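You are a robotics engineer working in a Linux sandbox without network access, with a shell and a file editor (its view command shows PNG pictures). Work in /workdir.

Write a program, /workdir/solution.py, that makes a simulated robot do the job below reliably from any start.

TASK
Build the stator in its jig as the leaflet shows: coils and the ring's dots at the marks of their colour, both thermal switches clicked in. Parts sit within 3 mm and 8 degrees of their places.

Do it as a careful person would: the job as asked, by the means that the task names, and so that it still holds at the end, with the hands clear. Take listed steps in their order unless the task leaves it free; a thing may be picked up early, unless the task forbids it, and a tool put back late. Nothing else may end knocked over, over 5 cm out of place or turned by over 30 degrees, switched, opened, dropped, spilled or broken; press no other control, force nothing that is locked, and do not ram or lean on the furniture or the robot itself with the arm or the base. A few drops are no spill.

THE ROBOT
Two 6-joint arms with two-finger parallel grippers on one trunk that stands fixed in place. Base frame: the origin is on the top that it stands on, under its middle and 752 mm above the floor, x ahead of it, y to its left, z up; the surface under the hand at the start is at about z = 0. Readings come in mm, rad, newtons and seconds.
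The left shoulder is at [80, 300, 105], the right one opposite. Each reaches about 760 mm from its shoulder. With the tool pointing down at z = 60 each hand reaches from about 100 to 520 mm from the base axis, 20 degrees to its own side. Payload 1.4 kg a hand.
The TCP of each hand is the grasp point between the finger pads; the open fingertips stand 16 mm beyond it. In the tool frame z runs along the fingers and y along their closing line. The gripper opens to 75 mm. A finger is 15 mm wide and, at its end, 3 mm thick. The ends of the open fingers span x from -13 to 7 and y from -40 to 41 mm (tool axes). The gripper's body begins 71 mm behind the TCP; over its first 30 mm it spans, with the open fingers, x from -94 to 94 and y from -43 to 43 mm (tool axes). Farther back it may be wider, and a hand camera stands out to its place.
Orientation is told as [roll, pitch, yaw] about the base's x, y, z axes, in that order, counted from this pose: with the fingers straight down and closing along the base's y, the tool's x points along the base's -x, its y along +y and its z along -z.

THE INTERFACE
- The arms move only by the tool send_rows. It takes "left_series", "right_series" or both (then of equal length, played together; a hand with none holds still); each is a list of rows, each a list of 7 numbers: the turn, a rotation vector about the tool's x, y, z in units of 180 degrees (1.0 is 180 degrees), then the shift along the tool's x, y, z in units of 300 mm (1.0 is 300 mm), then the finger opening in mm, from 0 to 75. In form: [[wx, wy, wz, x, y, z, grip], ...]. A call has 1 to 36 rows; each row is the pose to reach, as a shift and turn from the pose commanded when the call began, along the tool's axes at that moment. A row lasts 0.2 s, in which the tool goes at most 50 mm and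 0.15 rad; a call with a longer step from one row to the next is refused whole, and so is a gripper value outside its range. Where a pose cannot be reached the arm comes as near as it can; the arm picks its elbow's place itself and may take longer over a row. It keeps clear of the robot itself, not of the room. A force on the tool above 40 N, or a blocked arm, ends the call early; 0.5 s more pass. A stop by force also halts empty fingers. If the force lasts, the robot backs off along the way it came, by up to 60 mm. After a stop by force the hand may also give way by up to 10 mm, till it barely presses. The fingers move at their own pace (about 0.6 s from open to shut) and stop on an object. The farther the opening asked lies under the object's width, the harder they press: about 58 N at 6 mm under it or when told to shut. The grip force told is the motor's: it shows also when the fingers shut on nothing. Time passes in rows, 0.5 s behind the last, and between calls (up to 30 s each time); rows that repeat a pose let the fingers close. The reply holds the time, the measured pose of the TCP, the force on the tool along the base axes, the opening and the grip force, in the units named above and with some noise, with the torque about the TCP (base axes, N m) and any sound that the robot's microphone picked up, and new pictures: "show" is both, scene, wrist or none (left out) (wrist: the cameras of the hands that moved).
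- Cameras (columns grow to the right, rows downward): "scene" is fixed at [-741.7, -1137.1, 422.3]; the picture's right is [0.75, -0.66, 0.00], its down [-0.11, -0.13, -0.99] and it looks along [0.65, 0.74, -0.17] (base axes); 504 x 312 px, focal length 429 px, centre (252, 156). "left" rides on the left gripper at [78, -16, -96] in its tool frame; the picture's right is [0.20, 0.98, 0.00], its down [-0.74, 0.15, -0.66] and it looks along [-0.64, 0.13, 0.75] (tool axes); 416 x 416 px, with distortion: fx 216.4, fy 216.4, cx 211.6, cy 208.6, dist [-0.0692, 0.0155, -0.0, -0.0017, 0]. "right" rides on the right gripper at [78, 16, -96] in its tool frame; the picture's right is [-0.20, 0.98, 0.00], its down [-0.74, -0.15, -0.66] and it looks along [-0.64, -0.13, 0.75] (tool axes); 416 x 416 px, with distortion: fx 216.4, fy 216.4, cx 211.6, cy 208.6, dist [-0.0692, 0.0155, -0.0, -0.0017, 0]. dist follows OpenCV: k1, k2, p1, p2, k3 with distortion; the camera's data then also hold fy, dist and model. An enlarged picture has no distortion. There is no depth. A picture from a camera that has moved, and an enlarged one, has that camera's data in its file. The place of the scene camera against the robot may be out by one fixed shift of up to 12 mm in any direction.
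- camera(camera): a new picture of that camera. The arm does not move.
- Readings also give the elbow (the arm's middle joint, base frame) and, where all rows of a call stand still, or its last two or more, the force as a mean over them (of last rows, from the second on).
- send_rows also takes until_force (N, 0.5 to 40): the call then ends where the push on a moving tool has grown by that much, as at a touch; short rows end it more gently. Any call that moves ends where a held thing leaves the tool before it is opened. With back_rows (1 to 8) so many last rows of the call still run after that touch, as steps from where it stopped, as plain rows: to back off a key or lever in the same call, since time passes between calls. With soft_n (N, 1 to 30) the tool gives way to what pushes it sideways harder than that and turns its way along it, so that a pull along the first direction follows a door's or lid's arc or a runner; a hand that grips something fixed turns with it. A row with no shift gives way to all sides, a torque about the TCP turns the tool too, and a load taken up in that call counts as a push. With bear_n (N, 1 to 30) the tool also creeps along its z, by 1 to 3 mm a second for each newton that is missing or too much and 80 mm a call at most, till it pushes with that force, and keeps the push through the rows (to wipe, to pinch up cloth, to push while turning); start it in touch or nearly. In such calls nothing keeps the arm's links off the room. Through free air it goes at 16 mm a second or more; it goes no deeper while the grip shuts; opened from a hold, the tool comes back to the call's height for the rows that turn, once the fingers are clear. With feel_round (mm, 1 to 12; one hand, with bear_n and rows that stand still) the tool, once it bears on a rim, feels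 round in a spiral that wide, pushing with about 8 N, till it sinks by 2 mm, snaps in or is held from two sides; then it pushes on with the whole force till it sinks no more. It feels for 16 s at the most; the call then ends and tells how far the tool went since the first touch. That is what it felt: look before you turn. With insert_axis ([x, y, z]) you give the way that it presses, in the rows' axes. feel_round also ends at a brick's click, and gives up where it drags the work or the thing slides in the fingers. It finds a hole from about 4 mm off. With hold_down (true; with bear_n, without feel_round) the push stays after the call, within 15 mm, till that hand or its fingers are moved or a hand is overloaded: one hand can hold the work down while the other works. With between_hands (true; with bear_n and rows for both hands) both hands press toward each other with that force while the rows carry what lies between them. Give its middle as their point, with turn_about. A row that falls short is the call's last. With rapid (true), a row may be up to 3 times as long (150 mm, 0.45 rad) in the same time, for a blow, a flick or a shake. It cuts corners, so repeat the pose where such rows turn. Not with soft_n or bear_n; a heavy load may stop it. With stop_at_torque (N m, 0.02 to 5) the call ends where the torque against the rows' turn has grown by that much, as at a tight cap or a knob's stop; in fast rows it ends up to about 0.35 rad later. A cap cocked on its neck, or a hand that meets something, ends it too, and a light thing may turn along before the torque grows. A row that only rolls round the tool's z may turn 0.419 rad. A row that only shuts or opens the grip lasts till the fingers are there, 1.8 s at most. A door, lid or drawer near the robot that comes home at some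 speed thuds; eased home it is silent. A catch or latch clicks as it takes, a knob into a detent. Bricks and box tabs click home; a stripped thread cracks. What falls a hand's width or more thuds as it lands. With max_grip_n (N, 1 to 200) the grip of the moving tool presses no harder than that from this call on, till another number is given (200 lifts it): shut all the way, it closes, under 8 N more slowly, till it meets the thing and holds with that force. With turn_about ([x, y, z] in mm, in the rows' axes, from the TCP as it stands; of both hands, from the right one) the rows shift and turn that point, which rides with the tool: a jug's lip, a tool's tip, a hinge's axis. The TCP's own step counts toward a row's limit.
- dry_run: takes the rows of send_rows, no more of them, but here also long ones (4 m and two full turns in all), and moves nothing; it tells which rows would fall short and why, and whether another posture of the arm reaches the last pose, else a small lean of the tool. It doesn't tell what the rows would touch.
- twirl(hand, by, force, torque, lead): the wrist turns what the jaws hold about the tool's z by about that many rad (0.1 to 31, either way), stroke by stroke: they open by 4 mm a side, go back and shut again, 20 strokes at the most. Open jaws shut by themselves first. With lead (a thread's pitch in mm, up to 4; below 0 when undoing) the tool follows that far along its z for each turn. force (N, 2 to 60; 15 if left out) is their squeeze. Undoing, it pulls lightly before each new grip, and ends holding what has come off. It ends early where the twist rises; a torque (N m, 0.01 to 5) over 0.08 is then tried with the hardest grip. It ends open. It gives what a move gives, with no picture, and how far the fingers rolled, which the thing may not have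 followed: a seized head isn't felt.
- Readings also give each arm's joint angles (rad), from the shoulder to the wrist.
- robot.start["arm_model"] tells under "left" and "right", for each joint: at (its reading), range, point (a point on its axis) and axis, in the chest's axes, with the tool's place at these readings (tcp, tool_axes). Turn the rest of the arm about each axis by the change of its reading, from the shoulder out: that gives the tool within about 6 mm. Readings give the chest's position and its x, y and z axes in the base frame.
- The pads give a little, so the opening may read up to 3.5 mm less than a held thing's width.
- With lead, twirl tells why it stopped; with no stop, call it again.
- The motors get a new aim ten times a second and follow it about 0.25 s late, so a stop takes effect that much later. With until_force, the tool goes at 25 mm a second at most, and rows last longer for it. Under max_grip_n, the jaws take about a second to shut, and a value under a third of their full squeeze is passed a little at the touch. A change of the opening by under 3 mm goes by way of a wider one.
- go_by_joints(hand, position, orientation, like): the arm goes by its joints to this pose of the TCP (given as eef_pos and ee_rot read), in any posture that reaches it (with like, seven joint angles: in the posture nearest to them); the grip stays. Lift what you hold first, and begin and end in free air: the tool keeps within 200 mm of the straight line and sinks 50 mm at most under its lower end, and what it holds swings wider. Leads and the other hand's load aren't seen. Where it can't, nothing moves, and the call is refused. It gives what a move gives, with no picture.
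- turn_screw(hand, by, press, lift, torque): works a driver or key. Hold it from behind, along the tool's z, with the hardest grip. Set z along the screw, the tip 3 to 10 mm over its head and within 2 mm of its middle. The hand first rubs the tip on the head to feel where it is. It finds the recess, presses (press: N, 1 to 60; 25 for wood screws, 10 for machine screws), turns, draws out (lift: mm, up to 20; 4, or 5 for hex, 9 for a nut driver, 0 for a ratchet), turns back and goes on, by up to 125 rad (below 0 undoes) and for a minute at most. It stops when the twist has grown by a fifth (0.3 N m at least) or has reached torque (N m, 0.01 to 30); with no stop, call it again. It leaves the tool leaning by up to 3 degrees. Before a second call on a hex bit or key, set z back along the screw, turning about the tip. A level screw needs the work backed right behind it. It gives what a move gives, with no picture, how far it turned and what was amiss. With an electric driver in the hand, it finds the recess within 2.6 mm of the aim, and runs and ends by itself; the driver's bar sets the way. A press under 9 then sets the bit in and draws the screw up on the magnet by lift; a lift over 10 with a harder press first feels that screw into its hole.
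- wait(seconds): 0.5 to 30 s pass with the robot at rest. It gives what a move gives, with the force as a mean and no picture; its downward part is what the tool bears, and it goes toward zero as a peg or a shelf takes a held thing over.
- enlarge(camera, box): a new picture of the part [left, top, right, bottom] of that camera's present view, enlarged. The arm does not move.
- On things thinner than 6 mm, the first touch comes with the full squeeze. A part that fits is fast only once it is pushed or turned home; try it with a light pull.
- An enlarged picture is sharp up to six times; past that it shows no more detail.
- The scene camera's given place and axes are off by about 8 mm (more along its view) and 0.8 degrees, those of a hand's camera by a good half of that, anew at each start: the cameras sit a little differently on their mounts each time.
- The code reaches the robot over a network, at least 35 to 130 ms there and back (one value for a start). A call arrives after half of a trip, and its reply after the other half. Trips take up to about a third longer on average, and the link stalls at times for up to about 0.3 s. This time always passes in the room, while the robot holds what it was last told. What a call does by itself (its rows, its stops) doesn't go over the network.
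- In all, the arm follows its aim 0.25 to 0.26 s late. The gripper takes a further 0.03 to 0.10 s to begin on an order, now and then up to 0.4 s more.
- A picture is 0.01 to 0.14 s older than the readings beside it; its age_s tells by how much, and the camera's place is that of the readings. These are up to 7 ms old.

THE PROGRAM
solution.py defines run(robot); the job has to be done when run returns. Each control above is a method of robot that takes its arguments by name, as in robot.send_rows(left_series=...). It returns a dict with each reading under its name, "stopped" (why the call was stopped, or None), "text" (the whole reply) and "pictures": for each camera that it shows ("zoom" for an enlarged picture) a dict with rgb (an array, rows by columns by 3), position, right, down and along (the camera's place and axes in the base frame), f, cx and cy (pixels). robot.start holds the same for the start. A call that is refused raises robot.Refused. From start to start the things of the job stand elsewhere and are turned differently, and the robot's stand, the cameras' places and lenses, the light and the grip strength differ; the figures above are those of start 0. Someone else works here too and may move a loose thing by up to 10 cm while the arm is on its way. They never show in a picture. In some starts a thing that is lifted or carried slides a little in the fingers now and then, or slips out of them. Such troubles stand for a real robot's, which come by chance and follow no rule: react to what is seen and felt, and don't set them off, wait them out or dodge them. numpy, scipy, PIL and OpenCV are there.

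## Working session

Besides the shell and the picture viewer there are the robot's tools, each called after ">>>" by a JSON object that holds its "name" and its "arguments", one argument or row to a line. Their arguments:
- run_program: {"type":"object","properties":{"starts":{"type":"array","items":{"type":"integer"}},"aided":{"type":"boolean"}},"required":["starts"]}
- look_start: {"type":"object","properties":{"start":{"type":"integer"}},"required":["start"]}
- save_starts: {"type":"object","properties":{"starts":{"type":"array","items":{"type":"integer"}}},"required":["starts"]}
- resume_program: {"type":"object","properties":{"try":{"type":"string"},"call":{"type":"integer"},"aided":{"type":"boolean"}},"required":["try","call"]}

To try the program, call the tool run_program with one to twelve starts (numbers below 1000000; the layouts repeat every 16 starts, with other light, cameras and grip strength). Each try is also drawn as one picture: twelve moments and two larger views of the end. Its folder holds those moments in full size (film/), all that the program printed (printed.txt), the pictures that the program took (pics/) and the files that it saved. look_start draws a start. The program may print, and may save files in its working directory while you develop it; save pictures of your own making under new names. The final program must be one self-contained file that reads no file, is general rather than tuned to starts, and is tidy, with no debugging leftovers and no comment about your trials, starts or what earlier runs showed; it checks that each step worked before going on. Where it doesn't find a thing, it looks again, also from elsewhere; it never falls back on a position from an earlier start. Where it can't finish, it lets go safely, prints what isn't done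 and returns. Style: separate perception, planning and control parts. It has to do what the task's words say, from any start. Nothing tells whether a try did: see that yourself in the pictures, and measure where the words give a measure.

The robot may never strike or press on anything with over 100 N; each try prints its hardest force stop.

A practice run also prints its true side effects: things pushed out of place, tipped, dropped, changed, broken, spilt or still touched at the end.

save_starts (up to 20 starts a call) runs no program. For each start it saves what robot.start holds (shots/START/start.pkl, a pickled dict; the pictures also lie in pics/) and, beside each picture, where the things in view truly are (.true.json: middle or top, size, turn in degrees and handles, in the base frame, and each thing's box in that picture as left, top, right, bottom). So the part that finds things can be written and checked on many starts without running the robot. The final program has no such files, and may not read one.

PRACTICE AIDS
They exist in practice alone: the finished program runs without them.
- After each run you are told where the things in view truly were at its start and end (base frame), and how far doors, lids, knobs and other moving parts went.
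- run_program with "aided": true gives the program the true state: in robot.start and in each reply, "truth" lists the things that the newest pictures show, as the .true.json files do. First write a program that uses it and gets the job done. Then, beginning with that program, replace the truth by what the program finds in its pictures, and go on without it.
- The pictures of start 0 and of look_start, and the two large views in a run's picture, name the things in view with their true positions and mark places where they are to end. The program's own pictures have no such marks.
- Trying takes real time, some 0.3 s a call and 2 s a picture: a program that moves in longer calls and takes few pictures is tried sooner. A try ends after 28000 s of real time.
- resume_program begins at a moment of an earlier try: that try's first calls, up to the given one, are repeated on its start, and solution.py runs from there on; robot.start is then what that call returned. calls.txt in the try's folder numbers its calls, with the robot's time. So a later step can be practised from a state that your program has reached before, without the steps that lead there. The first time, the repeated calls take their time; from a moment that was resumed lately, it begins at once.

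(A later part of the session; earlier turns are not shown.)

```bash
cd /workdir && sed -n 1,290p src/d_perception.py
```

```text
# ======================================================================================
# Perception
# ======================================================================================

class Picture:
    """A white-balanced picture with the true pose of its camera."""

    def __init__(self, data, pose, balance):
        self.rgb = data['rgb'].astype(np.float32) * np.float32(balance)
        self.pose, self.eye = pose, pose[:3, 3]
        self.f, self.middle = data['f'], np.array([data['cx'], data['cy']]) - 0.5
        self.distortion = np.array(data.get('dist', np.zeros(5)), float)
        self.size = np.array(self.rgb.shape[1::-1])

    def shifted(self, step):
        """The same picture, taken as from a step aside."""
        picture = copy.copy(self)
        picture.pose, picture.eye = shift(*step) @ self.pose, self.eye + step
        return picture

    def project(self, points):
        """Pixels of world points; points behind or far beside the camera land far outside."""
        local = apply(inverse(self.pose), points)
        ahead = np.hypot(local[..., 0], local[..., 1]) < 1.7 * local[..., 2]
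        x, y = (local[..., k] / np.where(ahead, local[..., 2], 1e9) for k in (0, 1))
        k1, k2, p1, p2, k3 = self.distortion
        r2 = x * x + y * y
        gain = 1 + r2 * (k1 + r2 * (k2 + r2 * k3))
        bent = np.stack([x * gain + 2 * p1 * x * y + p2 * (r2 + 2 * x * x),
                         y * gain + p1 * (r2 + 2 * y * y) + 2 * p2 * x * y], -1)
        return np.where(ahead[..., None], bent * self.f + self.middle, -1e4)

    def inside(self, pixels, margin=0.0):
        return ((pixels >= margin) & (pixels <= self.size - 1 - margin)).all(-1)

    def rays(self, pixels):
        flat = (np.asarray(pixels, float).reshape(-1, 1, 2) - self.middle) / self.f
        flat = cv2.undistortPointsIter(flat, np.eye(3), self.distortion, None, None, (3, 20, 1e-6))[:, 0]
        return unit(np.c_[flat, np.ones(len(flat))]) @ self.pose[:3, :3].T

    def on_level(self, pixels, height):
        rays = self.rays(pixels)
        return self.eye + rays * ((height - self.eye[2]) / np.minimum(rays[:, 2:], -1e-3))

    def scale(self, point):
        """Pixels per mm at a point."""
        return self.f / max(20.0, (point - self.eye) @ self.pose[:3, 2])

    def sample(self, pixels):
        pixels = pixels.astype(np.float32)
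        return cv2.remap(self.rgb, pixels[..., 0], pixels[..., 1], cv2.INTER_LINEAR, borderMode=cv2.BORDER_REPLICATE)


def camera_reading(data):
    left, _, right = np.linalg.svd(np.array([data['right'], data['down'], data['along']]).T)
    return frame(left @ right, data['position'])


def white_balance(pictures):
    """Channel gains that give the bench, which fills most of the upper part of a view, its usual colour."""
    pixels = np.vstack([data['rgb'][:170:4, ::4].reshape(-1, 3) for data in pictures]).astype(float)
    bench = np.median(pixels, axis=0)
    for _ in range(3):
        bench = np.median(pixels[abs(np.log((pixels + 5) / (bench + 5))).max(1) < 0.35], axis=0)
    return ALBEDO[0] / bench


def colour_masks(rgb):
    hue, saturation, value = cv2.split(cv2.cvtColor(rgb, cv2.COLOR_RGB2HSV))
    vivid = (saturation > 0.52) & (value > 50)
    return {'red': vivid & ((hue < 8) | (hue > 335)), 'orange': vivid & (hue >= 8) & (hue < 30) & (value > 95),
            'yellow': vivid & (hue > 36) & (hue < 64) & (saturation > 0.6), 'blue': vivid & (hue > 214) & (hue < 250),
            'green': (saturation > 0.3) & (value > 45) & (hue > 125) & (hue < 178),
            'dark': (value < 72) & (saturation < 0.35) | (value < 140) & (saturation < 0.19),
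            'white': (value > 150) & (saturation < 0.18), 'pale': (value > 115) & (saturation < 0.18),
            'bench': (value > 85) & (value < 215) & (saturation > 0.19) & (saturation < 0.4) & (hue > 20) & (hue < 60)}


def blobs(picture, mask, height, least, most, known=()):
    """Pixel and place of each patch of a mask whose area (mm^2) lies within the bounds.

    A patch is taken to lie at some height above the bench, or above the known thing that it shows on.
    """
    _, _, stats, centres = cv2.connectedComponentsWithStats(mask.astype(np.uint8))
    found = []
    for count, pixel in zip(stats[1:, cv2.CC_STAT_AREA], centres[1:]):
        if count >= 10:
            sight = picture.rays(pixel)[0]
            ground = picture.eye[2] + cast(known, picture.eye, sight[None])[0][0] * sight[2]
            point = picture.on_level(pixel, max(height, ground + height / 2 if ground < 90 else 0))[0]
            if sight[2] < -0.35 and least < count / picture.scale(point) ** 2 * (sight @ picture.pose[:3, 2]) < most:
                found.append((pixel, point))
    return found


# ---- Fitting a body's edges to a picture ----

def visible_edges(picture, scene, count):
    """Edge samples of the first bodies of a scene that show with contrast: point, pixel, normal, step in colour."""
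    samples = []
    for body, pose in scene[:count]:
        facing = np.einsum('nij,nj->ni', body.faces, body.points - apply(inverse(pose), picture.eye)).min(1) < 0
        samples.append(np.stack([apply(pose, body.points), body.tangents @ pose[:3, :3].T])[:, facing])
    samples = np.concatenate(samples, axis=1)
    points, tangents = samples[:, picture.inside(picture.project(samples[0]), 4)]
    sights = unit(points - picture.eye)
    across = np.cross(sights, tangents)
    aside = unit(across) / picture.f
    reach, paints, normals, _ = cast(scene, picture.eye, np.vstack([sights, unit(sights + aside), unit(sights - aside)]))
    (_, one, other), (_, face, next_face) = np.split(paints, 3), np.split(normals, 3)
    steps = ALBEDO[one] - ALBEDO[other]
    faint = np.linalg.norm(steps, axis=1) < 45  # which side is brighter then depends on the light
    steps[faint] = ALBEDO[one[faint]]
    keep = ((reach[:len(points)] > np.linalg.norm(points - picture.eye, axis=1) - 0.3) & (np.linalg.norm(across, axis=1) > 0.25)
            & ((one != other) | CREASED[one] & ((face * next_face).sum(1) < 0.5)))
    points, pixels = points[keep], picture.project(points[keep])
    along = picture.project(points + 0.1 * tangents[keep]) - pixels
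    normals = unit(along[:, ::-1] * (1, -1))
    normals *= np.sign(((picture.project(points + 0.1 * across[keep]) - pixels) * normals).sum(1))[:, None]
    return points, pixels, normals, steps[keep], faint[keep]


def edge_profiles(picture, pixels, normals, steps, faint, span):
    """Offsets along the normals within a span of pixels; at each, the strength of the expected step in colour and its likeness."""
    offsets = np.arange(-np.ceil(2 * span) - 6, np.ceil(2 * span) + 7) / 2
    line = pixels[:, None] + normals[:, None] * offsets[:, None]
    profile = sum(picture.sample(line + side * normals[:, None, ::-1] * (1, -1)) for side in (-1, 0, 1)) / 3
    taps = np.arange(-4, 5)
    kernel = taps * np.exp(-taps ** 2 / 5.0)
    slope = np.lib.stride_tricks.sliding_window_view(profile, 9, axis=1) @ (2 * kernel / abs(kernel).sum())
    strength = np.einsum('nsc,nc->ns', slope, unit(steps))
    strength[faint] = abs(strength[faint])
    return offsets[4:-4], strength, strength / (np.linalg.norm(slope, axis=2) + 1e-6)


def seek_edges(picture, pixels, normals, steps, faint, span):
    """Offset along each normal, within a span of pixels, of the expected step in colour, and its strength."""
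    offsets, strength, likeness = edge_profiles(picture, pixels, normals, steps, faint, span)
    offsets, likeness = offsets[1:-1], likeness[:, 1:-1]
    before, here, after = strength[:, :-2], strength[:, 1:-1], strength[:, 2:]
    merit = ((here >= before) & (here > after) & (likeness > 0.5)) * here * likeness * np.exp(-0.75 * (offsets / span) ** 2)
    best = np.arange(len(pixels)), merit.argmax(1)
    finer = (before[best] - after[best]) / np.minimum(before[best] - 2 * here[best] + after[best], -1e-6)
    return offsets[best[1]] + np.clip(finer / 4, -0.5, 0.5), np.where(merit[best] > 0, here[best], 0)


def edge_slopes(picture, origin, points, pixels, normals):
    """How far each edge sample moves along its normal (pixels) with a twist in the axes of an origin."""
    slope = np.stack([((picture.project(points + 0.01 * axis) - pixels) * normals).sum(1) / 0.01 for axis in origin[:3, :3].T], 1)
    return np.c_[slope, np.cross(apply(inverse(origin), points), slope)]


def fit_edges(views, prior, spans, twist=np.zeros(6)):
    """Finds the small motion that lays bodies onto their edges in the pictures.

    A view is (picture, origin, moving bodies posed in that origin, other bodies). From a first twist on, each
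    pass searches one span (mm). Returns the motion in the origin's axes, its information and the share of edges met.
    """
    information, share = prior, 0.0
    for span in spans:
        rows = []
        for picture, origin, movers, others in views:
            origin = origin @ from_twist(twist)
            scene = [(body, origin @ pose) for body, pose in movers] + others
            points, pixels, normals, steps, faint = visible_edges(picture, scene, len(movers))
            if len(points) < 5:
                continue
            scale = picture.scale(points.mean(0))
            width = max(1.5, span * scale)
            offset, strength = seek_edges(picture, pixels, normals, steps, faint, width)
            rows.append(np.c_[edge_slopes(picture, origin, points, pixels, normals), offset, strength,
                              np.where(faint, 0.3, 1), np.tile((width, np.hypot(0.3, 0.07 * scale)), (len(points), 1))])
        if not rows:
            return np.eye(4), prior, 0.0
        rows = np.vstack(rows)
        slopes, (offsets, strengths, worth, widths, slack) = rows[:, :6], rows[:, 6:].T
        trust = worth * np.minimum(strengths / 12, 1) / slack ** 2 * min(1.0, 80 * len(views) / worth.sum())
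        step = np.zeros(6)
        for divisor in (2, 3, 4, 5, 5):
            weights = trust / (1 + ((offsets - slopes @ step) * divisor / widths) ** 2) * np.minimum(1, 3 / widths)
            information = prior + (slopes.T * weights) @ slopes
            step = np.linalg.solve(information, (slopes.T * weights) @ offsets - prior @ twist)
        twist = to_twist(from_twist(twist) @ from_twist(step))
        share = np.average((strengths > 2.5) & (abs(offsets - slopes @ step) < 3 * slack), weights=worth)
    return from_twist(twist), information, share


def edge_merits(view, twists):
    """For each edge sample of a view and each of some twists: how far it moves (mm), and how clear an edge it meets.

    Also returns what each sample counts for.
    """
    picture, origin, movers, others = view
    points, pixels, normals, steps, faint = visible_edges(picture, [(body, origin @ pose) for body, pose in movers] + others, len(movers))
    if len(points) < 5:
        return np.zeros((1, len(twists))), np.zeros((1, len(twists))), np.ones(1)
    moves, scale = edge_slopes(picture, origin, points, pixels, normals) @ twists.T, picture.scale(points.mean(0))
    offsets, strength, likeness = edge_profiles(picture, pixels, normals, steps, faint, min(abs(moves).max(), 20 * scale) + 1)
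    merit = np.float32(np.tanh(np.maximum(strength, 0) / 20) * likeness ** 2)
    merit = sum(share * cv2.dilate(merit, np.ones((1, 2 * int(2 * slack * scale) + 1))) for share, slack in ((0.6, 0.7), (0.4, 0.3)))
    index = np.clip(2 * (moves - offsets[0]) + 0.5, 0, len(offsets) - 1).astype(int)
    return moves / scale, np.take_along_axis(merit, index, 1), np.where(faint, 0.3, 1)


def search_edges(view, twists, prior, shyness=0.008):
    """Like fit_edges for one view, but tries each of some twists first."""
    moves, merits, worth = edge_merits(view, twists)
    merits, results = worth @ merits, [(np.eye(4), prior, 0.0)]
    while len(results) < 5 and merits.any():
        best = merits.argmax()
        results.append(fit_edges([view], prior, (1.5, 1, 0.7, 0.6), twists[best]))
        merits[abs(moves - moves[:, [best]]).mean(0) < 0.7] = 0
    return max(results, key=lambda entry: entry[2] - shyness * np.sqrt(to_twist(entry[0]) @ prior @ to_twist(entry[0])))


def find_slip(view, may_have_turned):
    """How a held body has moved between the pads: hardly at all, unless a slide or a turn explains the picture clearly better."""
    twists = twist_grid(np.arange(-6, 6.1, 0.5), 0, np.arange(-6, 8.1, 0.5), 0, np.arange(-12, 12.1) * DEG, 0)
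    slides, rises, turns = np.hypot(twists[:, 0], twists[:, 2]), twists[:, :3] @ view[1][2, :3], abs(twists[:, 4])
    moves, merits, worth = edge_merits(view, twists)
    weights = worth * (np.ptp(moves[:, turns == 0], axis=1) > 5)
    merits = weights @ merits / (weights.sum() + 1)
    tolls = 0.15 * (slides > 0) + 0.01 * slides + 0.02 * np.maximum(rises, 0) + (0.1 if may_have_turned else 0.3) * (turns > 0) + 0.3 * turns
    best = (merits - tolls).argmax()
    print('   slips', weights.sum(), '%.2f %.2f' % (merits[tolls == 0][0], merits[best]), twists[best][[0, 2, 4]] * (1, 1, 57.3), 'SLID' * bool(tolls[best]))  #dbg
    along, about = 2 if tolls[best] else 0.2, 0.04 if turns[best] else 0.001
    motion, _, share = fit_edges([view], certainty(along, .15, along, .002, about, .002), (1.2, 0.8, 0.6, 0.6), twists[best])
    print('   fit', round(share, 2), tw(motion))  #dbg
    return motion if share > 0.5 else np.eye(4)


def twist_grid(*ranges):
    return np.array(list(itertools.product(*map(np.atleast_1d, ranges))), float)


# ---- Matching a body's colours to a picture ----

def tint(rgb):
    """Red against green, blue against green, and brightness, each as a logarithm."""
    level = np.log(rgb + 20)
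    return np.stack([level[..., 0] - level[..., 1], level[..., 2] - level[..., 1], level.mean(-1)], -1)


def paint_evidence(tints, paint, behind):
    """How much better a paint explains each pixel than the paint that would else show there, from -1 to 1."""
    def likeness(k):
        return np.exp(-np.square((tints - tint(ALBEDO[k])) / STRAY[k]).sum(-1) / 8)
    return likeness(paint) - likeness(behind)


def match_poses(picture, bodies, poses, point, span, others):
    """Slides each pose of some bodies over the picture, up to a span (mm) round a point.

    Returns (merit, pose) pairs, the best first; the poses keep their height.
    """
    centre = np.mean([apply(pose, body.centre) for body, pose in bodies], axis=0)
    radius = max(np.linalg.norm(apply(pose, body.centre) - centre) + body.radius for body, pose in bodies)
    cell = min(radius / 20, 2.5)
    half, extra = int(radius / cell) + 2, int(span / cell) + 1
    sight = unit(point - picture.eye)
    right = unit(np.cross(picture.pose[:3, 1], sight))
    steps = np.arange(-half - extra, half + extra + 1) * cell
    grid = point + steps[None, :, None] * right + steps[:, None, None] * np.cross(sight, right)
    pixels, rays = picture.project(grid), unit(grid - picture.eye)
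    reach, behind = (found.reshape(grid.shape[:2]) for found in cast(others, picture.eye, rays.reshape(-1, 3))[:2])
    free, tints = (reach > np.linalg.norm(point - picture.eye) - 10) & picture.inside(pixels), tint(picture.sample(pixels))
    evidence = {paint: np.float32(paint_evidence(tints, paint, behind) - 0.1) * free
                for paint in {paint for body, _ in bodies for _, paint, *_ in body.solids}}
    inner, found = rays[extra:-extra, extra:-extra], []
    for pose in poses:
        middle = apply(pose, centre)
        pose = shift(*(point + sight * (middle[2] - point[2]) / sight[2] - middle)) @ pose
        paints = cast([(body, pose @ own) for body, own in bodies], picture.eye, inner.reshape(-1, 3))[1]
        paints = paints.reshape(inner.shape[:2])
        merit = sum(cv2.matchTemplate(evidence[paint], np.float32(paints == paint), cv2.TM_CCORR) for paint in evidence)
        row, column = np.unravel_index(merit.argmax(), merit.shape)
        ray = rays[row + half, column + half]
        place = picture.eye + ray * (middle[2] - picture.eye[2]) / min(ray[2], -0.05)
        found.append((merit[row, column], shift(*(place - apply(pose, centre))) @ pose))
    return sorted(found, key=lambda entry: -entry[0])


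def best_distinct(matches, count, angle=14 * DEG):
    """The first few poses of some matches that differ in their turn."""
    poses = []
    for _, pose in matches:
        if len(poses) < count and all(angle_between(pose, other) > angle for other in poses):
            poses.append(pose)
    return poses
```

```bash
cd /workdir && sed -n 291,544p src/d_perception.py
```

```text
def colour_agreement(picture, bodies, others):
    """How well the bodies' paints show where they should (up to 1), and the share of them that is in sight."""
    corners = np.vstack([apply(pose, body.corners) for body, pose in bodies])
    centre = corners.mean(0)
    sight = unit(centre - picture.eye)
    right = unit(np.cross(picture.pose[:3, 1], sight))
    steps = np.linspace(-1, 1, 40) * np.linalg.norm(corners - centre, axis=1).max()
    grid = (centre + steps[None, :, None] * right + steps[:, None, None] * np.cross(sight, right)).reshape(-1, 3)
    rays, pixels = unit(grid - picture.eye), picture.project(grid)
    reach, paints, _, owners = cast(bodies, picture.eye, rays)
    beyond, behind, _, _ = cast(others, picture.eye, rays)
    shown = (owners >= 0) & picture.inside(pixels) & (reach <= beyond)
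    if shown.sum() < 10:
        return 0.0, 0.0
    evidence = paint_evidence(tint(picture.sample(pixels[None, shown])[0]), paints[shown], behind[shown])
    ideal = paint_evidence(tint(ALBEDO[paints[shown]]), paints[shown], behind[shown])
    return evidence.sum() / max(ideal.sum(), 0.2 * shown.sum()), shown.sum() / np.sum(owners >= 0)


ON_THE_LEVEL, ANYHOW = certainty(10, 10, .4, .0015, .0015, .3), certainty(10, 10, 10, .25, .25, .25)


def settle(pictures, bodies, pose, others, prior, spans=(3, 2, 1.2, 0.8, 0.6), least_shown=0.5):
    """Refines the pose of some bodies; returns it and how sure it is (0 to 1), by their edges and their colours."""
    origin = shift(*apply(pose, bodies[0][0].centre))
    movers = [(body, inverse(origin) @ pose @ own) for body, own in bodies]
    motion, _, share = fit_edges([(picture, origin, movers, picture.hand + others) for picture in pictures], prior, spans)
    pose = origin @ motion @ inverse(origin) @ pose
    placed = [(body, pose @ own) for body, own in bodies]
    agreement, shown = np.array([colour_agreement(picture, placed, picture.hand + others) for picture in pictures]).T
    if bodies[0][0] is WEDGE:  # in the shade it looks like the bench, but its edges are crisp
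        share, agreement = share ** 2, agreement + 0.4
    return pose, share * np.clip(agreement @ shown / (shown.sum() + 1e-6) / 0.55, 0, 1) * min(1, shown.max() / least_shown)


def locate(picture, bodies, poses, point, span, others, least_shown=0.5):
    """The pose, among some on the bench, in which bodies show near a point, and how sure that is."""
    poses = best_distinct(match_poses(picture, bodies, poses, point, span, picture.hand + others), 4)
    return max((settle([picture], bodies, pose, others, ON_THE_LEVEL, least_shown=least_shown) for pose in poses), key=lambda entry: entry[1])


def locate_anyhow(pictures, body, resting_poses, most_tilt, point, span, low_things, tall_things):
    """The pose of a body that may lie or lean in any way near a point, from two pictures, and how sure that is."""
    def stirred(pose, spread):
        return [pose @ turn(unit(error), np.linalg.norm(error), body.centre) for error in errors * spread]

    def tumbled(picture):
        turns = Rotation.random(1200, random_state=0).as_matrix()
        poses = [frame(rotation, point - rotation @ body.centre) for rotation in turns if rotation[2, 2] >= np.cos(most_tilt)]
        for spread, count in ((9 * DEG, 12), (4 * DEG, 8)):
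            poses = best_distinct(match_poses(picture, bodies, poses, point, span, picture.hand + others), count, 2 * spread)
            poses += [near for pose in poses for near in stirred(pose, spread)]
        return poses

    def refined(pose, first, second):
        """(sureness, pose, pictures): the second picture gives the depth, and is shifted to agree with the first."""
        pose, sureness = settle([first], bodies, pose, others, ANYHOW)
        if sureness < 0.25:
            return 0.0, pose, (first, second)
        origin = shift(*apply(pose, body.centre))
        sight, other_sight = unit(origin[:3, 3] - [first.eye, second.eye])
        aside, twists = unit(np.cross(sight, other_sight)), twist_grid(np.arange(-25, 25, 0.7), np.arange(-2, 2.1), 0, 0, 0, 0)
        twists[:, :3] = twists[:, :2] @ [sight, aside]
        view = second, origin, [(body, inverse(origin) @ pose)], second.hand + others
        found = search_edges(view, twists, certainty(8, 8, 8, .03, .03, .03))[0][:3, 3]
        pair = first, second.shifted(-np.clip(found @ aside, -2.5, 2.5) * aside)
        pose, sureness = settle(pair, bodies, shift(*found @ sight * sight) @ pose, others, ANYHOW, (2, 1.2, 0.8, 0.6))
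        is_borne = -2.2 < gap([(body, pose)], low_things, lowest([(body, pose)]) + 1) < 4
        is_free = gap([(body, pose)], tall_things, 8) >= 8  # the leaflet's margin looks much like a wedge
        return sureness * (is_borne and is_free and apart(apply(pose, body.centre), point) < 1.5 * span), pose, pair

    bodies, errors, others = [(body, np.eye(4))], np.random.default_rng(0).normal(size=(20, 3)), low_things + tall_things
    results = []
    for poses_for in (lambda picture: resting_poses, tumbled):
        for first, second in itertools.permutations(pictures):
            matches = match_poses(first, bodies, poses_for(first), point, span, first.hand + others)
            results += [refined(start, first, second) for start in best_distinct(matches, 5)]
        sureness, pose, pair = max(results, key=lambda entry: entry[0])
        if 0.15 < sureness < 0.75:
            results += [refined(start, *pictures[::(-1) ** k]) for k, start in enumerate(stirred(pose, 6 * DEG))]
            sureness, pose, pair = max(results, key=lambda entry: entry[0])
        if sureness > 0.7:
            break
    down = max((-rest[2, :3] for rest in resting_poses), key=lambda down: -pose[2, :3] @ down)
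    if sureness and -pose[2, :3] @ down > np.cos(7 * DEG):
        level = pose @ shift(*body.centre) @ frame(tipped(down, -pose[2, :3])) @ shift(*-body.centre)
        return max((pose, sureness - 0.06), settle(pair, bodies, level, others, ON_THE_LEVEL), key=lambda entry: entry[1])
    return pose, sureness


def by_its_nose(pictures, pose):
    """Of the two poses in which a fallen wedge covers the same place, that in which its cut corners show darker than the square ones."""
    def brightness(pose):
        corners = (box(-11.6, 11.6, 0, 0, 0.6, 0.6) + 2.3 * Y * np.sign(apply(inverse(pose), picture.eye)[1]) for picture in pictures)
        return sum(picture.sample(picture.project(apply(pose, spots))[None]).sum() for picture, spots in zip(pictures, corners))

    return pose if pose[2, 2] > 0.9 else min(pose, pose @ turn(Y, np.pi, WEDGE.centre), key=brightness)


def locate_over_seat(pictures, body, seat, most_lift, others):
    """The pose of a body that may sit in a seat or stand straight above it, and how sure that is."""
    lifts, results = twist_grid(0, 0, np.arange(-1, most_lift, 0.5), 0, 0, 0), []
    for picture in pictures:
        motion = search_edges((picture, seat, [(body, np.eye(4))], picture.hand + others), lifts, certainty(1, 1, 3, .01, .01, .02))[0]
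        results.append(settle(pictures, [(body, np.eye(4))], seat @ motion, others, certainty(1, 1, 2, .01, .01, .02), (1, 0.6), 0.12))
    return max(results, key=lambda entry: entry[1])


# ---- The jig, the hand and the leaflet ----

def mark_hexagons(picture):
    """Poses and mark colours of what looks like the jig's ring of six marks, the fullest first."""
    masks = colour_masks(picture.rgb)
    spots = [(k, pixel, point) for k, colour in enumerate(COLOURS)
             for pixel, point in blobs(picture, masks[colour], PLATE_TOP, 50, 290)]
    marks = prism(circle(MARK_RADIUS, 6), 0, 0)[:6]
    found = {}
    for (first, _, a), (second, _, b) in itertools.permutations(spots, 2):
        if first == second or abs(apart(a, b) / MARK_RADIUS - 1) > 0.25:
            continue
        centre = a + spin(Z, 60 * DEG) @ (b - a)
        colours = [(first + k * (second - first)) % 3 for k in range(6)]
        pairs = [(k, n) for k in range(6) for n, (colour, _, point) in enumerate(spots)
                 if colour == colours[k] and apart(point, centre + turned(a - centre, 60 * k)) < 16]
        if len({k for k, _ in pairs}) == len(pairs) >= 4:
            pose = shift(*centre) @ turn(Z, np.arctan2(*(a - centre)[1::-1]))
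            found[frozenset(n for _, n in pairs)] = pairs, pose, tuple(COLOURS[colour] for colour in colours)
    for pairs, pose, colours in sorted(found.values(), key=lambda entry: -len(entry[0]))[:4]:
        local, pixels = marks[[k for k, _ in pairs]], np.array([spots[n][1] for _, n in pairs])
        for _ in range(5):
            now = picture.project(apply(pose, local))
            slope = np.stack([(picture.project(apply(pose @ from_twist(1e-3 * axis), local)) - now).ravel() / 1e-3
                              for axis in np.eye(6)], 1)
            step = np.linalg.solve(slope.T @ slope + certainty(30, 30, 10, .05, .05, .3), slope.T @ (pixels - now).ravel())
            pose = pose @ from_twist(step)
        if pose[2, 2] > np.cos(15 * DEG) and abs(pose[2, 3] - PLATE_TOP) < 45:
            yield pose, colours


def find_jig(picture, expected=None):
    """(sureness, pose, mark colours, information) of the empty jig in a picture, or None.

    expected: its pose and mark colours as far as they are known.
    """
    results = []
    for pose, colours in mark_hexagons(picture):
        for k in range(6):
            marks, start = colours[k:] + colours[:k], pose @ turn(Z, 60 * k * DEG)
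            if marks[0] == 'red' and (expected is None or marks == expected[1] and angle_between(start, expected[0]) < 30 * DEG):
                view = picture, start, [(jig_body(marks), np.eye(4))], picture.hand
                motion, information, share = fit_edges([view], certainty(10, 10, 10, .1, .1, .1), (3, 1.5, 0.7, 0.5))
                agreement, _ = colour_agreement(picture, [(jig_body(marks), start @ motion)], picture.hand)
                if share > 0.6:
                    results.append((share * agreement, start @ motion, marks, information))
    return max(results, key=lambda entry: entry[0], default=None)


def fit_mount(pictures, mount):
    """The camera's pose in the frame of the fingers, from pictures of them."""
    views = [(picture, picture.pose @ inverse(mount), hand_scene(np.eye(4), picture.opening), []) for picture in pictures]
    motion, _, _ = fit_edges(views, certainty(5, 5, 5, .006, .006, .006), (10, 8, 6, 4, 3, 2, 1.2, 0.8, 0.8))
    return inverse(motion) @ mount


def find_leaflet(pictures):
    """The leaflet as a tent on the line where white meets the bench: (body, pose), or None."""
    feet = []
    for picture in pictures:
        masks = colour_masks(picture.rgb)
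        white = cv2.morphologyEx(np.uint8(masks['white']), cv2.MORPH_OPEN, np.ones((5, 5)))
        rim = cv2.dilate(white, np.ones((3, 3))) > white
        rows, columns = np.nonzero(rim & (cv2.dilate(np.uint8(masks['bench']), np.ones((5, 5))) > 0))
        if len(rows):
            points = picture.on_level(np.c_[columns, rows], 0)
            nearer = picture.project(points - 12 * unit((points - picture.eye) * (1, 1, 0)))
            nearer = np.clip(nearer, 0, picture.size - 1).astype(int)
            points = points[masks['bench'][nearer[:, 1], nearer[:, 0]], :2]
            feet.append(np.unique((points / 3).round(), axis=0) * 3)
    feet = np.vstack(feet + [np.zeros((0, 2))])
    feet = feet[(np.hypot(*feet.T) > 330) & (np.hypot(*feet.T) < 850)]
    best = 40, None, None
    for angle in np.arange(-90, 90, 1.5) * DEG:
        out = feet @ (np.cos(angle), np.sin(angle))
        counts = np.convolve(np.histogram(out, np.arange(340, 760, 4))[0], np.ones(3), 'same')
        if counts.max() > best[0]:
            best = counts.max(), angle, 342 + 4 * counts.argmax()
    if best[1] is None:
        return None
    pose = turn(Z, best[1]) @ shift(best[2])
    local = apply(inverse(pose), np.c_[feet, np.zeros(len(feet))])
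    low, high = np.percentile(local[abs(local[:, 0]) < 6, 1], (1, 99))
    tent = [(x, y, z) for x, z in ((0, 0), (96, 268), (193, 0)) for y in (min(low, high - 425), max(high, low + 425))]
    return Body([(np.array(tent), 'white', 0)]), pose


# ---- Loose things ----

def dark_outlines(picture, hand):
    """Places where the yoke or the wedge rack may stand: ('yoke' or 'rack', point, heading)."""
    steps = np.arange(-520, 521, 5.0)
    grid = picture.eye * (1, 1, 0) + np.stack([*np.meshgrid(steps, steps), np.full((len(steps),) * 2, 15)], -1)
    pixels, rays = picture.project(grid), unit(grid - picture.eye)
    seen = picture.inside(pixels) & (rays[..., 2] < -0.42)
    seen[seen] = cast(hand, picture.eye, rays[seen])[3] < 0
    masks = colour_masks(picture.sample(pixels))
    x, y = np.meshgrid(steps[72:-72], steps[72:-72])

    def share(mask, region, unseen):
        return cv2.filter2D(np.float32(np.where(seen, mask, unseen)), -1, np.float32(region / region.sum()),
                            borderType=cv2.BORDER_CONSTANT)

    radius = np.hypot(x, y)
    merits = [('yoke', 0.0, share(masks['dark'], abs(radius - 47) < 7, 0.4) - share(masks['dark'], abs(radius - 80) < 12, 0.2)
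               - 0.3 * share(masks['dark'], radius < 18, 0.5))]
    for angle in np.arange(0, 180, 7.5) * DEG:
        across, along = abs(x * np.cos(angle) + y * np.sin(angle)), abs(y * np.cos(angle) - x * np.sin(angle))
        bar = (across < 18) & (along < 120)
        merits.append(('rack', angle, share(masks['dark'] | masks['white'], bar, 0.4)
                       - share(masks['dark'], (across < 60) & (along < 150) & ((across > 30) | (along > 130)), 0.2)
                       - np.maximum(share(masks['white'], bar, 0) - 0.35, 0) * 2))
    for kind in ('yoke', 'rack'):
        _, angle, merit = max((entry for entry in merits if entry[0] == kind), key=lambda entry: entry[2].max())
        if merit.max() > 0.5:
            yield kind, grid[np.unravel_index(merit.argmax(), merit.shape)], angle


def colour_patches(picture, known, kinds):
    """Places where the colour of some kinds of part shows and the known things do not explain it: (kind, point, no heading)."""
    masks = colour_masks(picture.rgb)
    masks['green'] = cv2.morphologyEx(np.uint8(masks['green']), cv2.MORPH_CLOSE, np.ones((3, 3))) > 0
    coarse = np.stack(np.meshgrid(*(np.arange(0.5, size, 2) for size in picture.size)), -1)
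    paints = np.uint8(cast(known, picture.eye, picture.rays(coarse))[1].reshape(coarse.shape[:2]))
    paints = cv2.resize(paints, tuple(picture.size), interpolation=cv2.INTER_NEAREST)
    masks['pale'] &= cv2.blur(np.float32(masks['bench'] | (paints > 0)), (41, 41)) > 0.4  # the floor is pale too
    signs = [('ring', 'green', ['green'], 14, 500, 6000), ('switch', 'orange', ['orange', 'copper', 'red', 'yellow', 'brass'], 12, 35, 450),
             ('wedge', 'pale', ['white', 'steel', 'finger'], 12, 60, 2200),
             ('yoke', 'dark', ['plate', 'iron', 'steel', 'finger', 'black', 'white'], 24, 50, 9000)]
    signs, found = signs + [(colour, colour, [colour], 30, 90, 2000) for colour in COLOURS], []
    for kind, mask, alike, *bounds in (sign for sign in signs if sign[0] in kinds):
        explained = cv2.dilate(np.uint8(np.isin(paints, [PAINT_NAMES.index(name) for name in alike])), np.ones((5, 5)))
        found += [(kind, point, None) for _, point in blobs(picture, masks[mask] & (explained == 0), *bounds, known)]
    return found


def is_vacant(picture, point, radius, others):
    """Whether nothing but bench shows round a point."""
    spots = point * (1, 1, 0) + np.vstack([prism(circle(share * radius, 24), 0, 0)[:24] for share in (0.2, 0.4, 0.6, 0.8, 1)])
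    pixels = picture.project(spots)
    shown = picture.inside(pixels) & (cast(others, picture.eye, unit(spots - picture.eye))[3] < 0)
    strange = (abs(tint(picture.sample(pixels[None])[0]) - tint(ALBEDO[0])) > (0.12, 0.12, 0.75)).any(1)
    return np.sum(strange & shown) <= 8 + 0.1 * shown.sum()
```

```bash
cd /workdir && sed -n 1,290p src/e_planning.py
```

```text
# ======================================================================================
# Planning
# ======================================================================================

WANTED = {'yoke': 1, 'red': 2, 'yellow': 2, 'blue': 2, 'wedge': 6, 'ring': 1, 'switch': 2}  # in the leaflet's order
JOINT_MARGIN = 0.035
LEAST_ELBOW = 0.55  # leaves some millimetres of reach for corrections
PARKING_RADIUS = 185
WORK_RADIUS = 610  # round the jig; nothing is looked for farther out
REGRIP_COST = 2.0
PAD = np.array([1.0, 0.0, FINGERTIP - 6])  # the point between the pads that a grip is built round


class Grip:
    """A pose of the tool in a part's frame, the part's width there, and how little it is liked."""

    def __init__(self, tool, width, cost, is_sideways):
        self.tool, self.width, self.cost, self.is_sideways = tool, width, cost, is_sideways
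        self.key = width, *np.round(apply(tool, PAD) / 8), *np.round(2 * tool[:3, 1:3].ravel())  # the same for like grips


def top_grips(point, directions, width, cost=0.0):
    """Grips on a standing part; a direction (degrees) runs across the line along which the fingers close."""
    return [Grip(shift(*point) @ turn(Z, direction * DEG) @ turn(Y, -pitch * DEG) @ frame(DOWN) @ shift(*-PAD), width, cost, False)
            for direction in directions for pitch in (0, 10, -10, 20, -20, 30, -30, 40, -40, 50, 60)]


def side_grips(point, direction, width, depth, pitches, cost=0.5):
    """Grips on a lying part, with the fingertips reaching so deep past its axis; pitches count from that axis."""
    grips = []
    for half, sign, pitch in itertools.product((0, 180), (1, -1), np.array(pitches) * DEG):
        back = 6 * np.sin(pitch) + 5.7 * abs(np.cos(pitch)) - depth
        pose = shift(*point) @ turn(Z, (direction + half) * DEG) @ shift(-sign * back) @ turn(Y, -sign * pitch)
        grips.append(Grip(pose @ frame(DOWN) @ shift(*-PAD), width, cost, True))
    return grips


def box_grips(body):
    """Grips from all sides, and at all places along it, on a part that is shaped like a box."""
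    halves, grips = np.ptp(body.corners, axis=0) / 2, []
    for order in map(list, itertools.permutations(range(3))):
        (deep, wide, long), axes = halves[order], np.eye(3)[:, order]
        axes[:, 0] *= np.linalg.det(axes)
        for along in np.linspace(5 - long, long - 5, int(long / 5.5)) if long > 11 else [0]:
            grips += [Grip(frame(axes, body.centre) @ grip.tool, grip.width, grip.cost, True)
                      for grip in side_grips((0, 0, along), 0, 2 * wide, min(deep - 0.7, 10 - deep), range(48, 133, 7))]
    return grips


class Sort:
    """How one sort of part is handled.

    symmetry: in how many turns about its axis it looks the same.
    weight, push: in N; push is what seats it.
    rim: how far above its seat it meets the rim of its hole.
    toe, slack, lean: the point that goes in first, how far aside it is set down, and the tilt (degrees) that lowers it.
    snug: the force (N) with which it is then drawn into the corner at its toe.
    rests: for each side that it can rest on, that side's direction and the cost of setting it down so.
    """

    def __init__(self, body, symmetry, weight, push, rim, grips, rests=(((0, 0, -1), 0),),
                 toe=(0, 0, 0), slack=(0, 0), lean=(0, 0), snug=0):
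        self.body, self.symmetry, self.weight, self.push, self.rim, self.snug = body, symmetry, weight, push, rim, snug
        self.toe, self.slack, self.lean = np.array(toe, float), np.array(slack, float), np.array(lean) * DEG
        self.all_grips, self.rests = grips, []
        for down, cost in rests:
            pose = frame(tipped(down, -Z)) @ shift(*-body.centre)
            self.rests.append((shift(z=-lowest([(body, pose)])) @ pose, cost))

    def grips(self):
        return [grip for grip in self.all_grips if gap(hand_bulk(grip.tool, grip.width + 1.5), [(self.body, np.eye(4))], 1) > -1]

    def resting_poses(self, index, step):
        """Poses on the bench at the origin, on one of its sides, in turns that lie a step (degrees) apart."""
        period = 360 if index else 360 / self.symmetry
        return [turn(Z, angle * DEG) @ self.rests[index][0] for angle in np.arange(0, period, step)]

    def entry(self, side):
        """The toe on one side (1 or -1), and the pose from the seat in which the part is set on the rim."""
        toe = self.toe * (1, side, 1)
        return toe, shift(*self.slack * (1, side), self.rim) @ turn(X, -side * self.lean[1], toe) @ turn(Y, self.lean[0], toe)


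RIGHTING, LEVEL = (45, 50, 55, 60, 65, 70), (80, 90, 105, 120)  # pitches that can stand a part up, and others
SORTS = {
    'yoke': Sort(YOKE, 6, weight=6.5, push=4, rim=11, toe=(40, 0, 0), slack=(-4, 0), lean=(2.5, 0), snug=6,
                 grips=[grip for k in range(6) for side in (1, -1)
                        for grip in top_grips(turned(np.array([45.5, 8 * side, 20]), 60 * k), [60 * k - 90 * side], 11)]),
    'coil': Sort(COILS['red'], 1, weight=1.0, push=5, rim=28, toe=(17.4, 6.2, 9.4), slack=(-1.7, -0.8), lean=(0, 2),
                 grips=top_grips((0, 0, 56), (0, 180), 12) + top_grips((0, 0, 56), (90, 270), 18, 1)
                 + side_grips((0, 0, 55.5), 0, 12, 6, RIGHTING + LEVEL) + side_grips((0, 0, 55.5), 90, 18, 2, RIGHTING + LEVEL)
                 + side_grips((4.2, 0, 25), 90, 26.4, 2, (60, 70) + LEVEL),
                 rests=(((0, 0, -1), 0), ((-1, 0, 0), 0), ((-.48, .877, 0), 0), ((-.48, -.877, 0), 0), ((1, 0, 0), 1))),
    'wedge': Sort(WEDGE, 2, weight=0.1, push=5, rim=58,
                  grips=[grip for x in (-8.5, 8.5) for grip in top_grips((x, 0, 55.5), (0, 180), 4.6)]
                  + side_grips((0, 0, 50), 90, 24.2, 6, (58, 62) + RIGHTING)
                  + side_grips((0, 0, 54), 90, 24.2, 1.7, RIGHTING + LEVEL, 2) + side_grips((0, 0, 29), 90, 24.2, 1.7, (70, 90, 110), 2)
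                  + side_grips((0, 0, 52), 0, 4.6, 0, RIGHTING + LEVEL),
                  rests=(((0, 0, -1), 8), ((0, 1, 0), 0), ((1, 0, 0), 2))),
    'ring': Sort(ring_body(COLOURS * 2), 2, weight=0.6, push=5, rim=6,
                 grips=[grip for y in (-28, 28) for directions, width in (((0, 180), 14.8), ((90, 270), 22.8))
                        for grip in top_grips((0, y, 24.3), directions, width)]),
    'switch': Sort(SWITCH, 2, weight=0.1, push=20, rim=7.3, toe=(7.9, 3.95, 0), slack=(-2, -1.8), lean=(5, 7),
                   grips=top_grips((0, 0, 21), (0, 180), 7.9) + top_grips((0, 0, 21), (90, 270), 15.8, 3)
                   + [grip for direction, width, depth in ((90, 15.8, 3.2), (0, 7.9, 4))
                      for z, pitches in ((19, RIGHTING + LEVEL), (4.5, (125, 130, 135)))
                      for grip in side_grips((0, 0, z), direction, width, depth, pitches)],
                   rests=(((0, 0, -1), 0), ((0, 1, 0), 0), ((1, 0, 0), 0), ((0, 0, 1), np.inf)))}


def sort_of(kind):
    return SORTS['coil' if kind in COLOURS else kind]


class Part:
    """A loose thing, or one that is seated in the jig."""

    def __init__(self, kind, body, pose):
        self.kind, self.sort, self.body, self.pose = kind, sort_of(kind), body, pose
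        self.seated = self.confirmed = self.clicked = False
        self.tolls = {}  # added costs of the ways of holding it that have failed
        self.information = None  # how well the views of the present approach fix its pose

    @property
    def centre(self):
        return apply(self.pose, self.body.centre)

    @property
    def rests_level(self):
        return max(self.pose[2, :3] @ rest[2, :3] for rest, _ in self.sort.rests) > np.cos(2 * DEG)

    @property
    def twins(self):
        """Its pose, never below the bench; for the yoke also the like pose that brings another of its sides to the toe."""
        pose = shift(z=max(0, -lowest([(self.body, self.pose)]))) @ self.pose
        return [pose] + [pose @ turn(Z, 60 * DEG)] * (self.kind == 'yoke')


class Load:
    """A part in the fingers; slip is how it has moved from the planned grip, as a motion about the pads."""

    def __init__(self, part, grip, slip):
        self.part, self.grip, self.slip = part, grip, slip

    @property
    def pose(self):
        return shift(*PAD) @ self.slip @ shift(*-PAD) @ inverse(self.grip.tool)


class Bench:
    """What is known to stand on the bench."""

    def __init__(self):
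        self.jig = self.marks = self.rack = self.leaflet = None
        self.parts = []
        self.losses = []  # (kind, point) of the parts that have gone astray
        self.clutter = []  # (body, pose) of things that are no parts

    def fixed(self):
        jig = None if self.jig is None else (jig_body(self.marks), self.jig)
        return [entry for entry in (jig, self.rack) if entry] + self.clutter

    def low_things(self, *without):
        return self.fixed() + [(part.body, part.pose) for part in self.parts if part not in without]

    def parking(self, side):
        """The bearing at which an idle arm waits: ahead, and turned away from the jig."""
        toward = -90 * DEG if self.jig is None else SIDES[side] * bearing_to(side, self.jig[:3, 3])
        return SIDES[side] * np.clip(toward + 65 * DEG, 12 * DEG, 45 * DEG)

    def tall_things(self, side):
        """What an arm has to pass round: the mast, the other arm and the leaflet."""
        other = 'left' if side == 'right' else 'right'
        parked = shift(*shoulder(other)[:2]) @ turn(Z, self.parking(other))
        return [(MAST, np.eye(4)), (PARKED_ARM, parked)] + [self.leaflet] * bool(self.leaflet)

    def ceiling(self, *without):
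        """The height above which hand and load pass over all but the tall things."""
        return max([66.0] + [highest([entry]) for entry in self.low_things(*without)]) + 12

    def is_over_jig(self, point):
        return apart(point, self.jig[:3, 3]) < 110

    def is_in_bounds(self, hand):
        """Whether a hand stays over the work area, and high up at its border, where other things stand."""
        if self.jig is None:
            return True
        out = np.hypot(*apply(inverse(self.jig), np.vstack([apply(pose, body.corners) for body, pose in hand]))[:, :2].T).max()
        return out < WORK_RADIUS + (40 if lowest(hand) > 112 else -120)

    def strike_off(self, part):
        """Forgets a part that is no longer where it was believed to be."""
        self.parts.remove(part)
        self.losses.append((part.kind, part.centre))

    def missing(self):
        return {kind for kind, count in WANTED.items() if sum(part.kind == kind for part in self.parts) < count}

    def loose(self, kind):
        return [part for part in self.parts if part.kind == kind and not part.seated]

    def seated(self, kind):
        return [part for part in self.parts if part.kind == kind and part.seated]

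    def guide(self, kind):
        """The seated part that gives a kind of part its place."""
        return None if kind == 'yoke' else next(iter(self.seated('ring' if kind == 'switch' else 'yoke')), None)

    def seats(self, kind):
        """The free places of a kind of part, with the turns in which it fits."""
        if kind == 'yoke':
            return [self.jig @ shift(z=9) @ turn(Z, 120 * k * DEG) for k in range(3)]  # the toe between two blocks
        if self.guide(kind) is None:
            return []
        guide, halves = self.guide(kind).pose, (np.eye(4), turn(Z, np.pi))
        foot = guide @ shift(z=-9) @ turn(Z, -round(heading(inverse(self.jig) @ guide) / (60 * DEG)) * 60 * DEG)
        slots = [foot @ turn(Z, 60 * k * DEG) for k in range(6)]
        if kind in COLOURS:
            seats = [slot @ shift(28) for slot, colour in zip(slots, self.marks) if colour == kind]
        elif kind == 'wedge':
            seats = [slot @ turn(Z, 30 * DEG) @ shift(31.5) @ half for slot in slots for half in halves]
        elif kind == 'ring':
            seats = [foot @ shift(z=52) @ half for half in halves]
        else:
            seats = [guide @ end @ shift(0, 28, 16) @ half for end in halves for half in halves]
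        return [seat for seat in seats if all(apart(seat[:3, 3], part.pose[:3, 3]) > 10 for part in self.seated(kind))]


# ---- Postures and routes ----

def reach(model, tool, lean=0.0, about=np.zeros(3), margin=JOINT_MARGIN):
    """Joints for a tool pose, leaning outward about a point of the tool if need be; None if there are none."""
    across = np.cross(unit((tool[:3, 3] - shoulder(model.side)) * (1, 1, 0)), Z)
    for angle in np.arange(0, lean + 1e-6, 2 * DEG):
        joints = model.joints(turn(across, angle, apply(tool, about)) @ tool)
        if room(joints) > margin:
            return joints
    return None


def drawn_back(tool, distance):
    """The tool moved as nearly upward as it can go with a part between its open fingers."""
    return shift(*distance * unit(Z - tool[2, 1] * tool[:3, 1])) @ tool


def bearing_to(side, point):
    return np.arctan2(*(point - shoulder(side))[1::-1])


def looking_at(model, point, distance, bearing, slope, roll=0.0, rise=0.36):
    """The tool pose whose camera sees a point in the clear upper part of its picture."""
    rotation = spin(Z, bearing) @ spin(Y, -slope) @ spin(Z, roll) @ DOWN
    camera = frame(rotation) @ model.mount
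    return frame(rotation, point - apply(camera, distance * unit(np.array([0, -rise, 1]))))


def is_roomy(model, bench, joints, margin=8.0):
    """Whether the open hand stands above the low things and clear of the tall ones and of the robot."""
    if room(joints) < JOINT_MARGIN or self_gap(joints, 75) < 12:
        return False
    hand = hand_bulk(model.tool(joints), 75)
    return (lowest(hand) > bench.ceiling() + margin - 12 and bench.is_in_bounds(hand)
            and gap(hand, bench.tall_things(model.side), margin + 10) >= margin + 10)


def overlook(model, bearing, radius, roll=0.0):
    """Joints from which the camera looks over the bench."""
    position = shoulder(model.side) * (1, 1, 0) + spin(Z, bearing) @ (radius, 0, 150)
    return reach(model, frame(spin(Z, bearing + roll) @ DOWN, position), 30 * DEG)


def viewpoints(model, bench, point, distance, offsets=(0, 0.8, -0.8, 1.6, -1.6)):
    """Joints from which the camera sees a point from above, each from another side."""
    for offset in offsets:
        for rise, slope, share in itertools.product((0.36, 0.7, 0.1), (0, 0.2, 0.4, 0.6, 0.8), (1, 0.8, 1.25)):
            tool = looking_at(model, point, share * distance, bearing_to(model.side, point) + offset, slope, rise=rise)
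            joints = model.joints(tool)
            if is_roomy(model, bench, joints):
                yield joints
                break


def calibration_poses(model, bench, count):
    """Joints with the jig in view that tell the most about the arm's errors, in a short round."""
    random, centre, options = np.random.default_rng(0), bench.jig[:3, 3], []
    for _ in range(1500):
        tool = looking_at(model, centre, random.uniform(200, 380), bearing_to(model.side, centre) + random.uniform(-1.5, 1.5),
                          random.uniform(-0.2, 0.6), random.uniform(-1.6, 1.6))
        joints = model.joints(shift(*random.uniform(-20, 20, 2)) @ tool)
```

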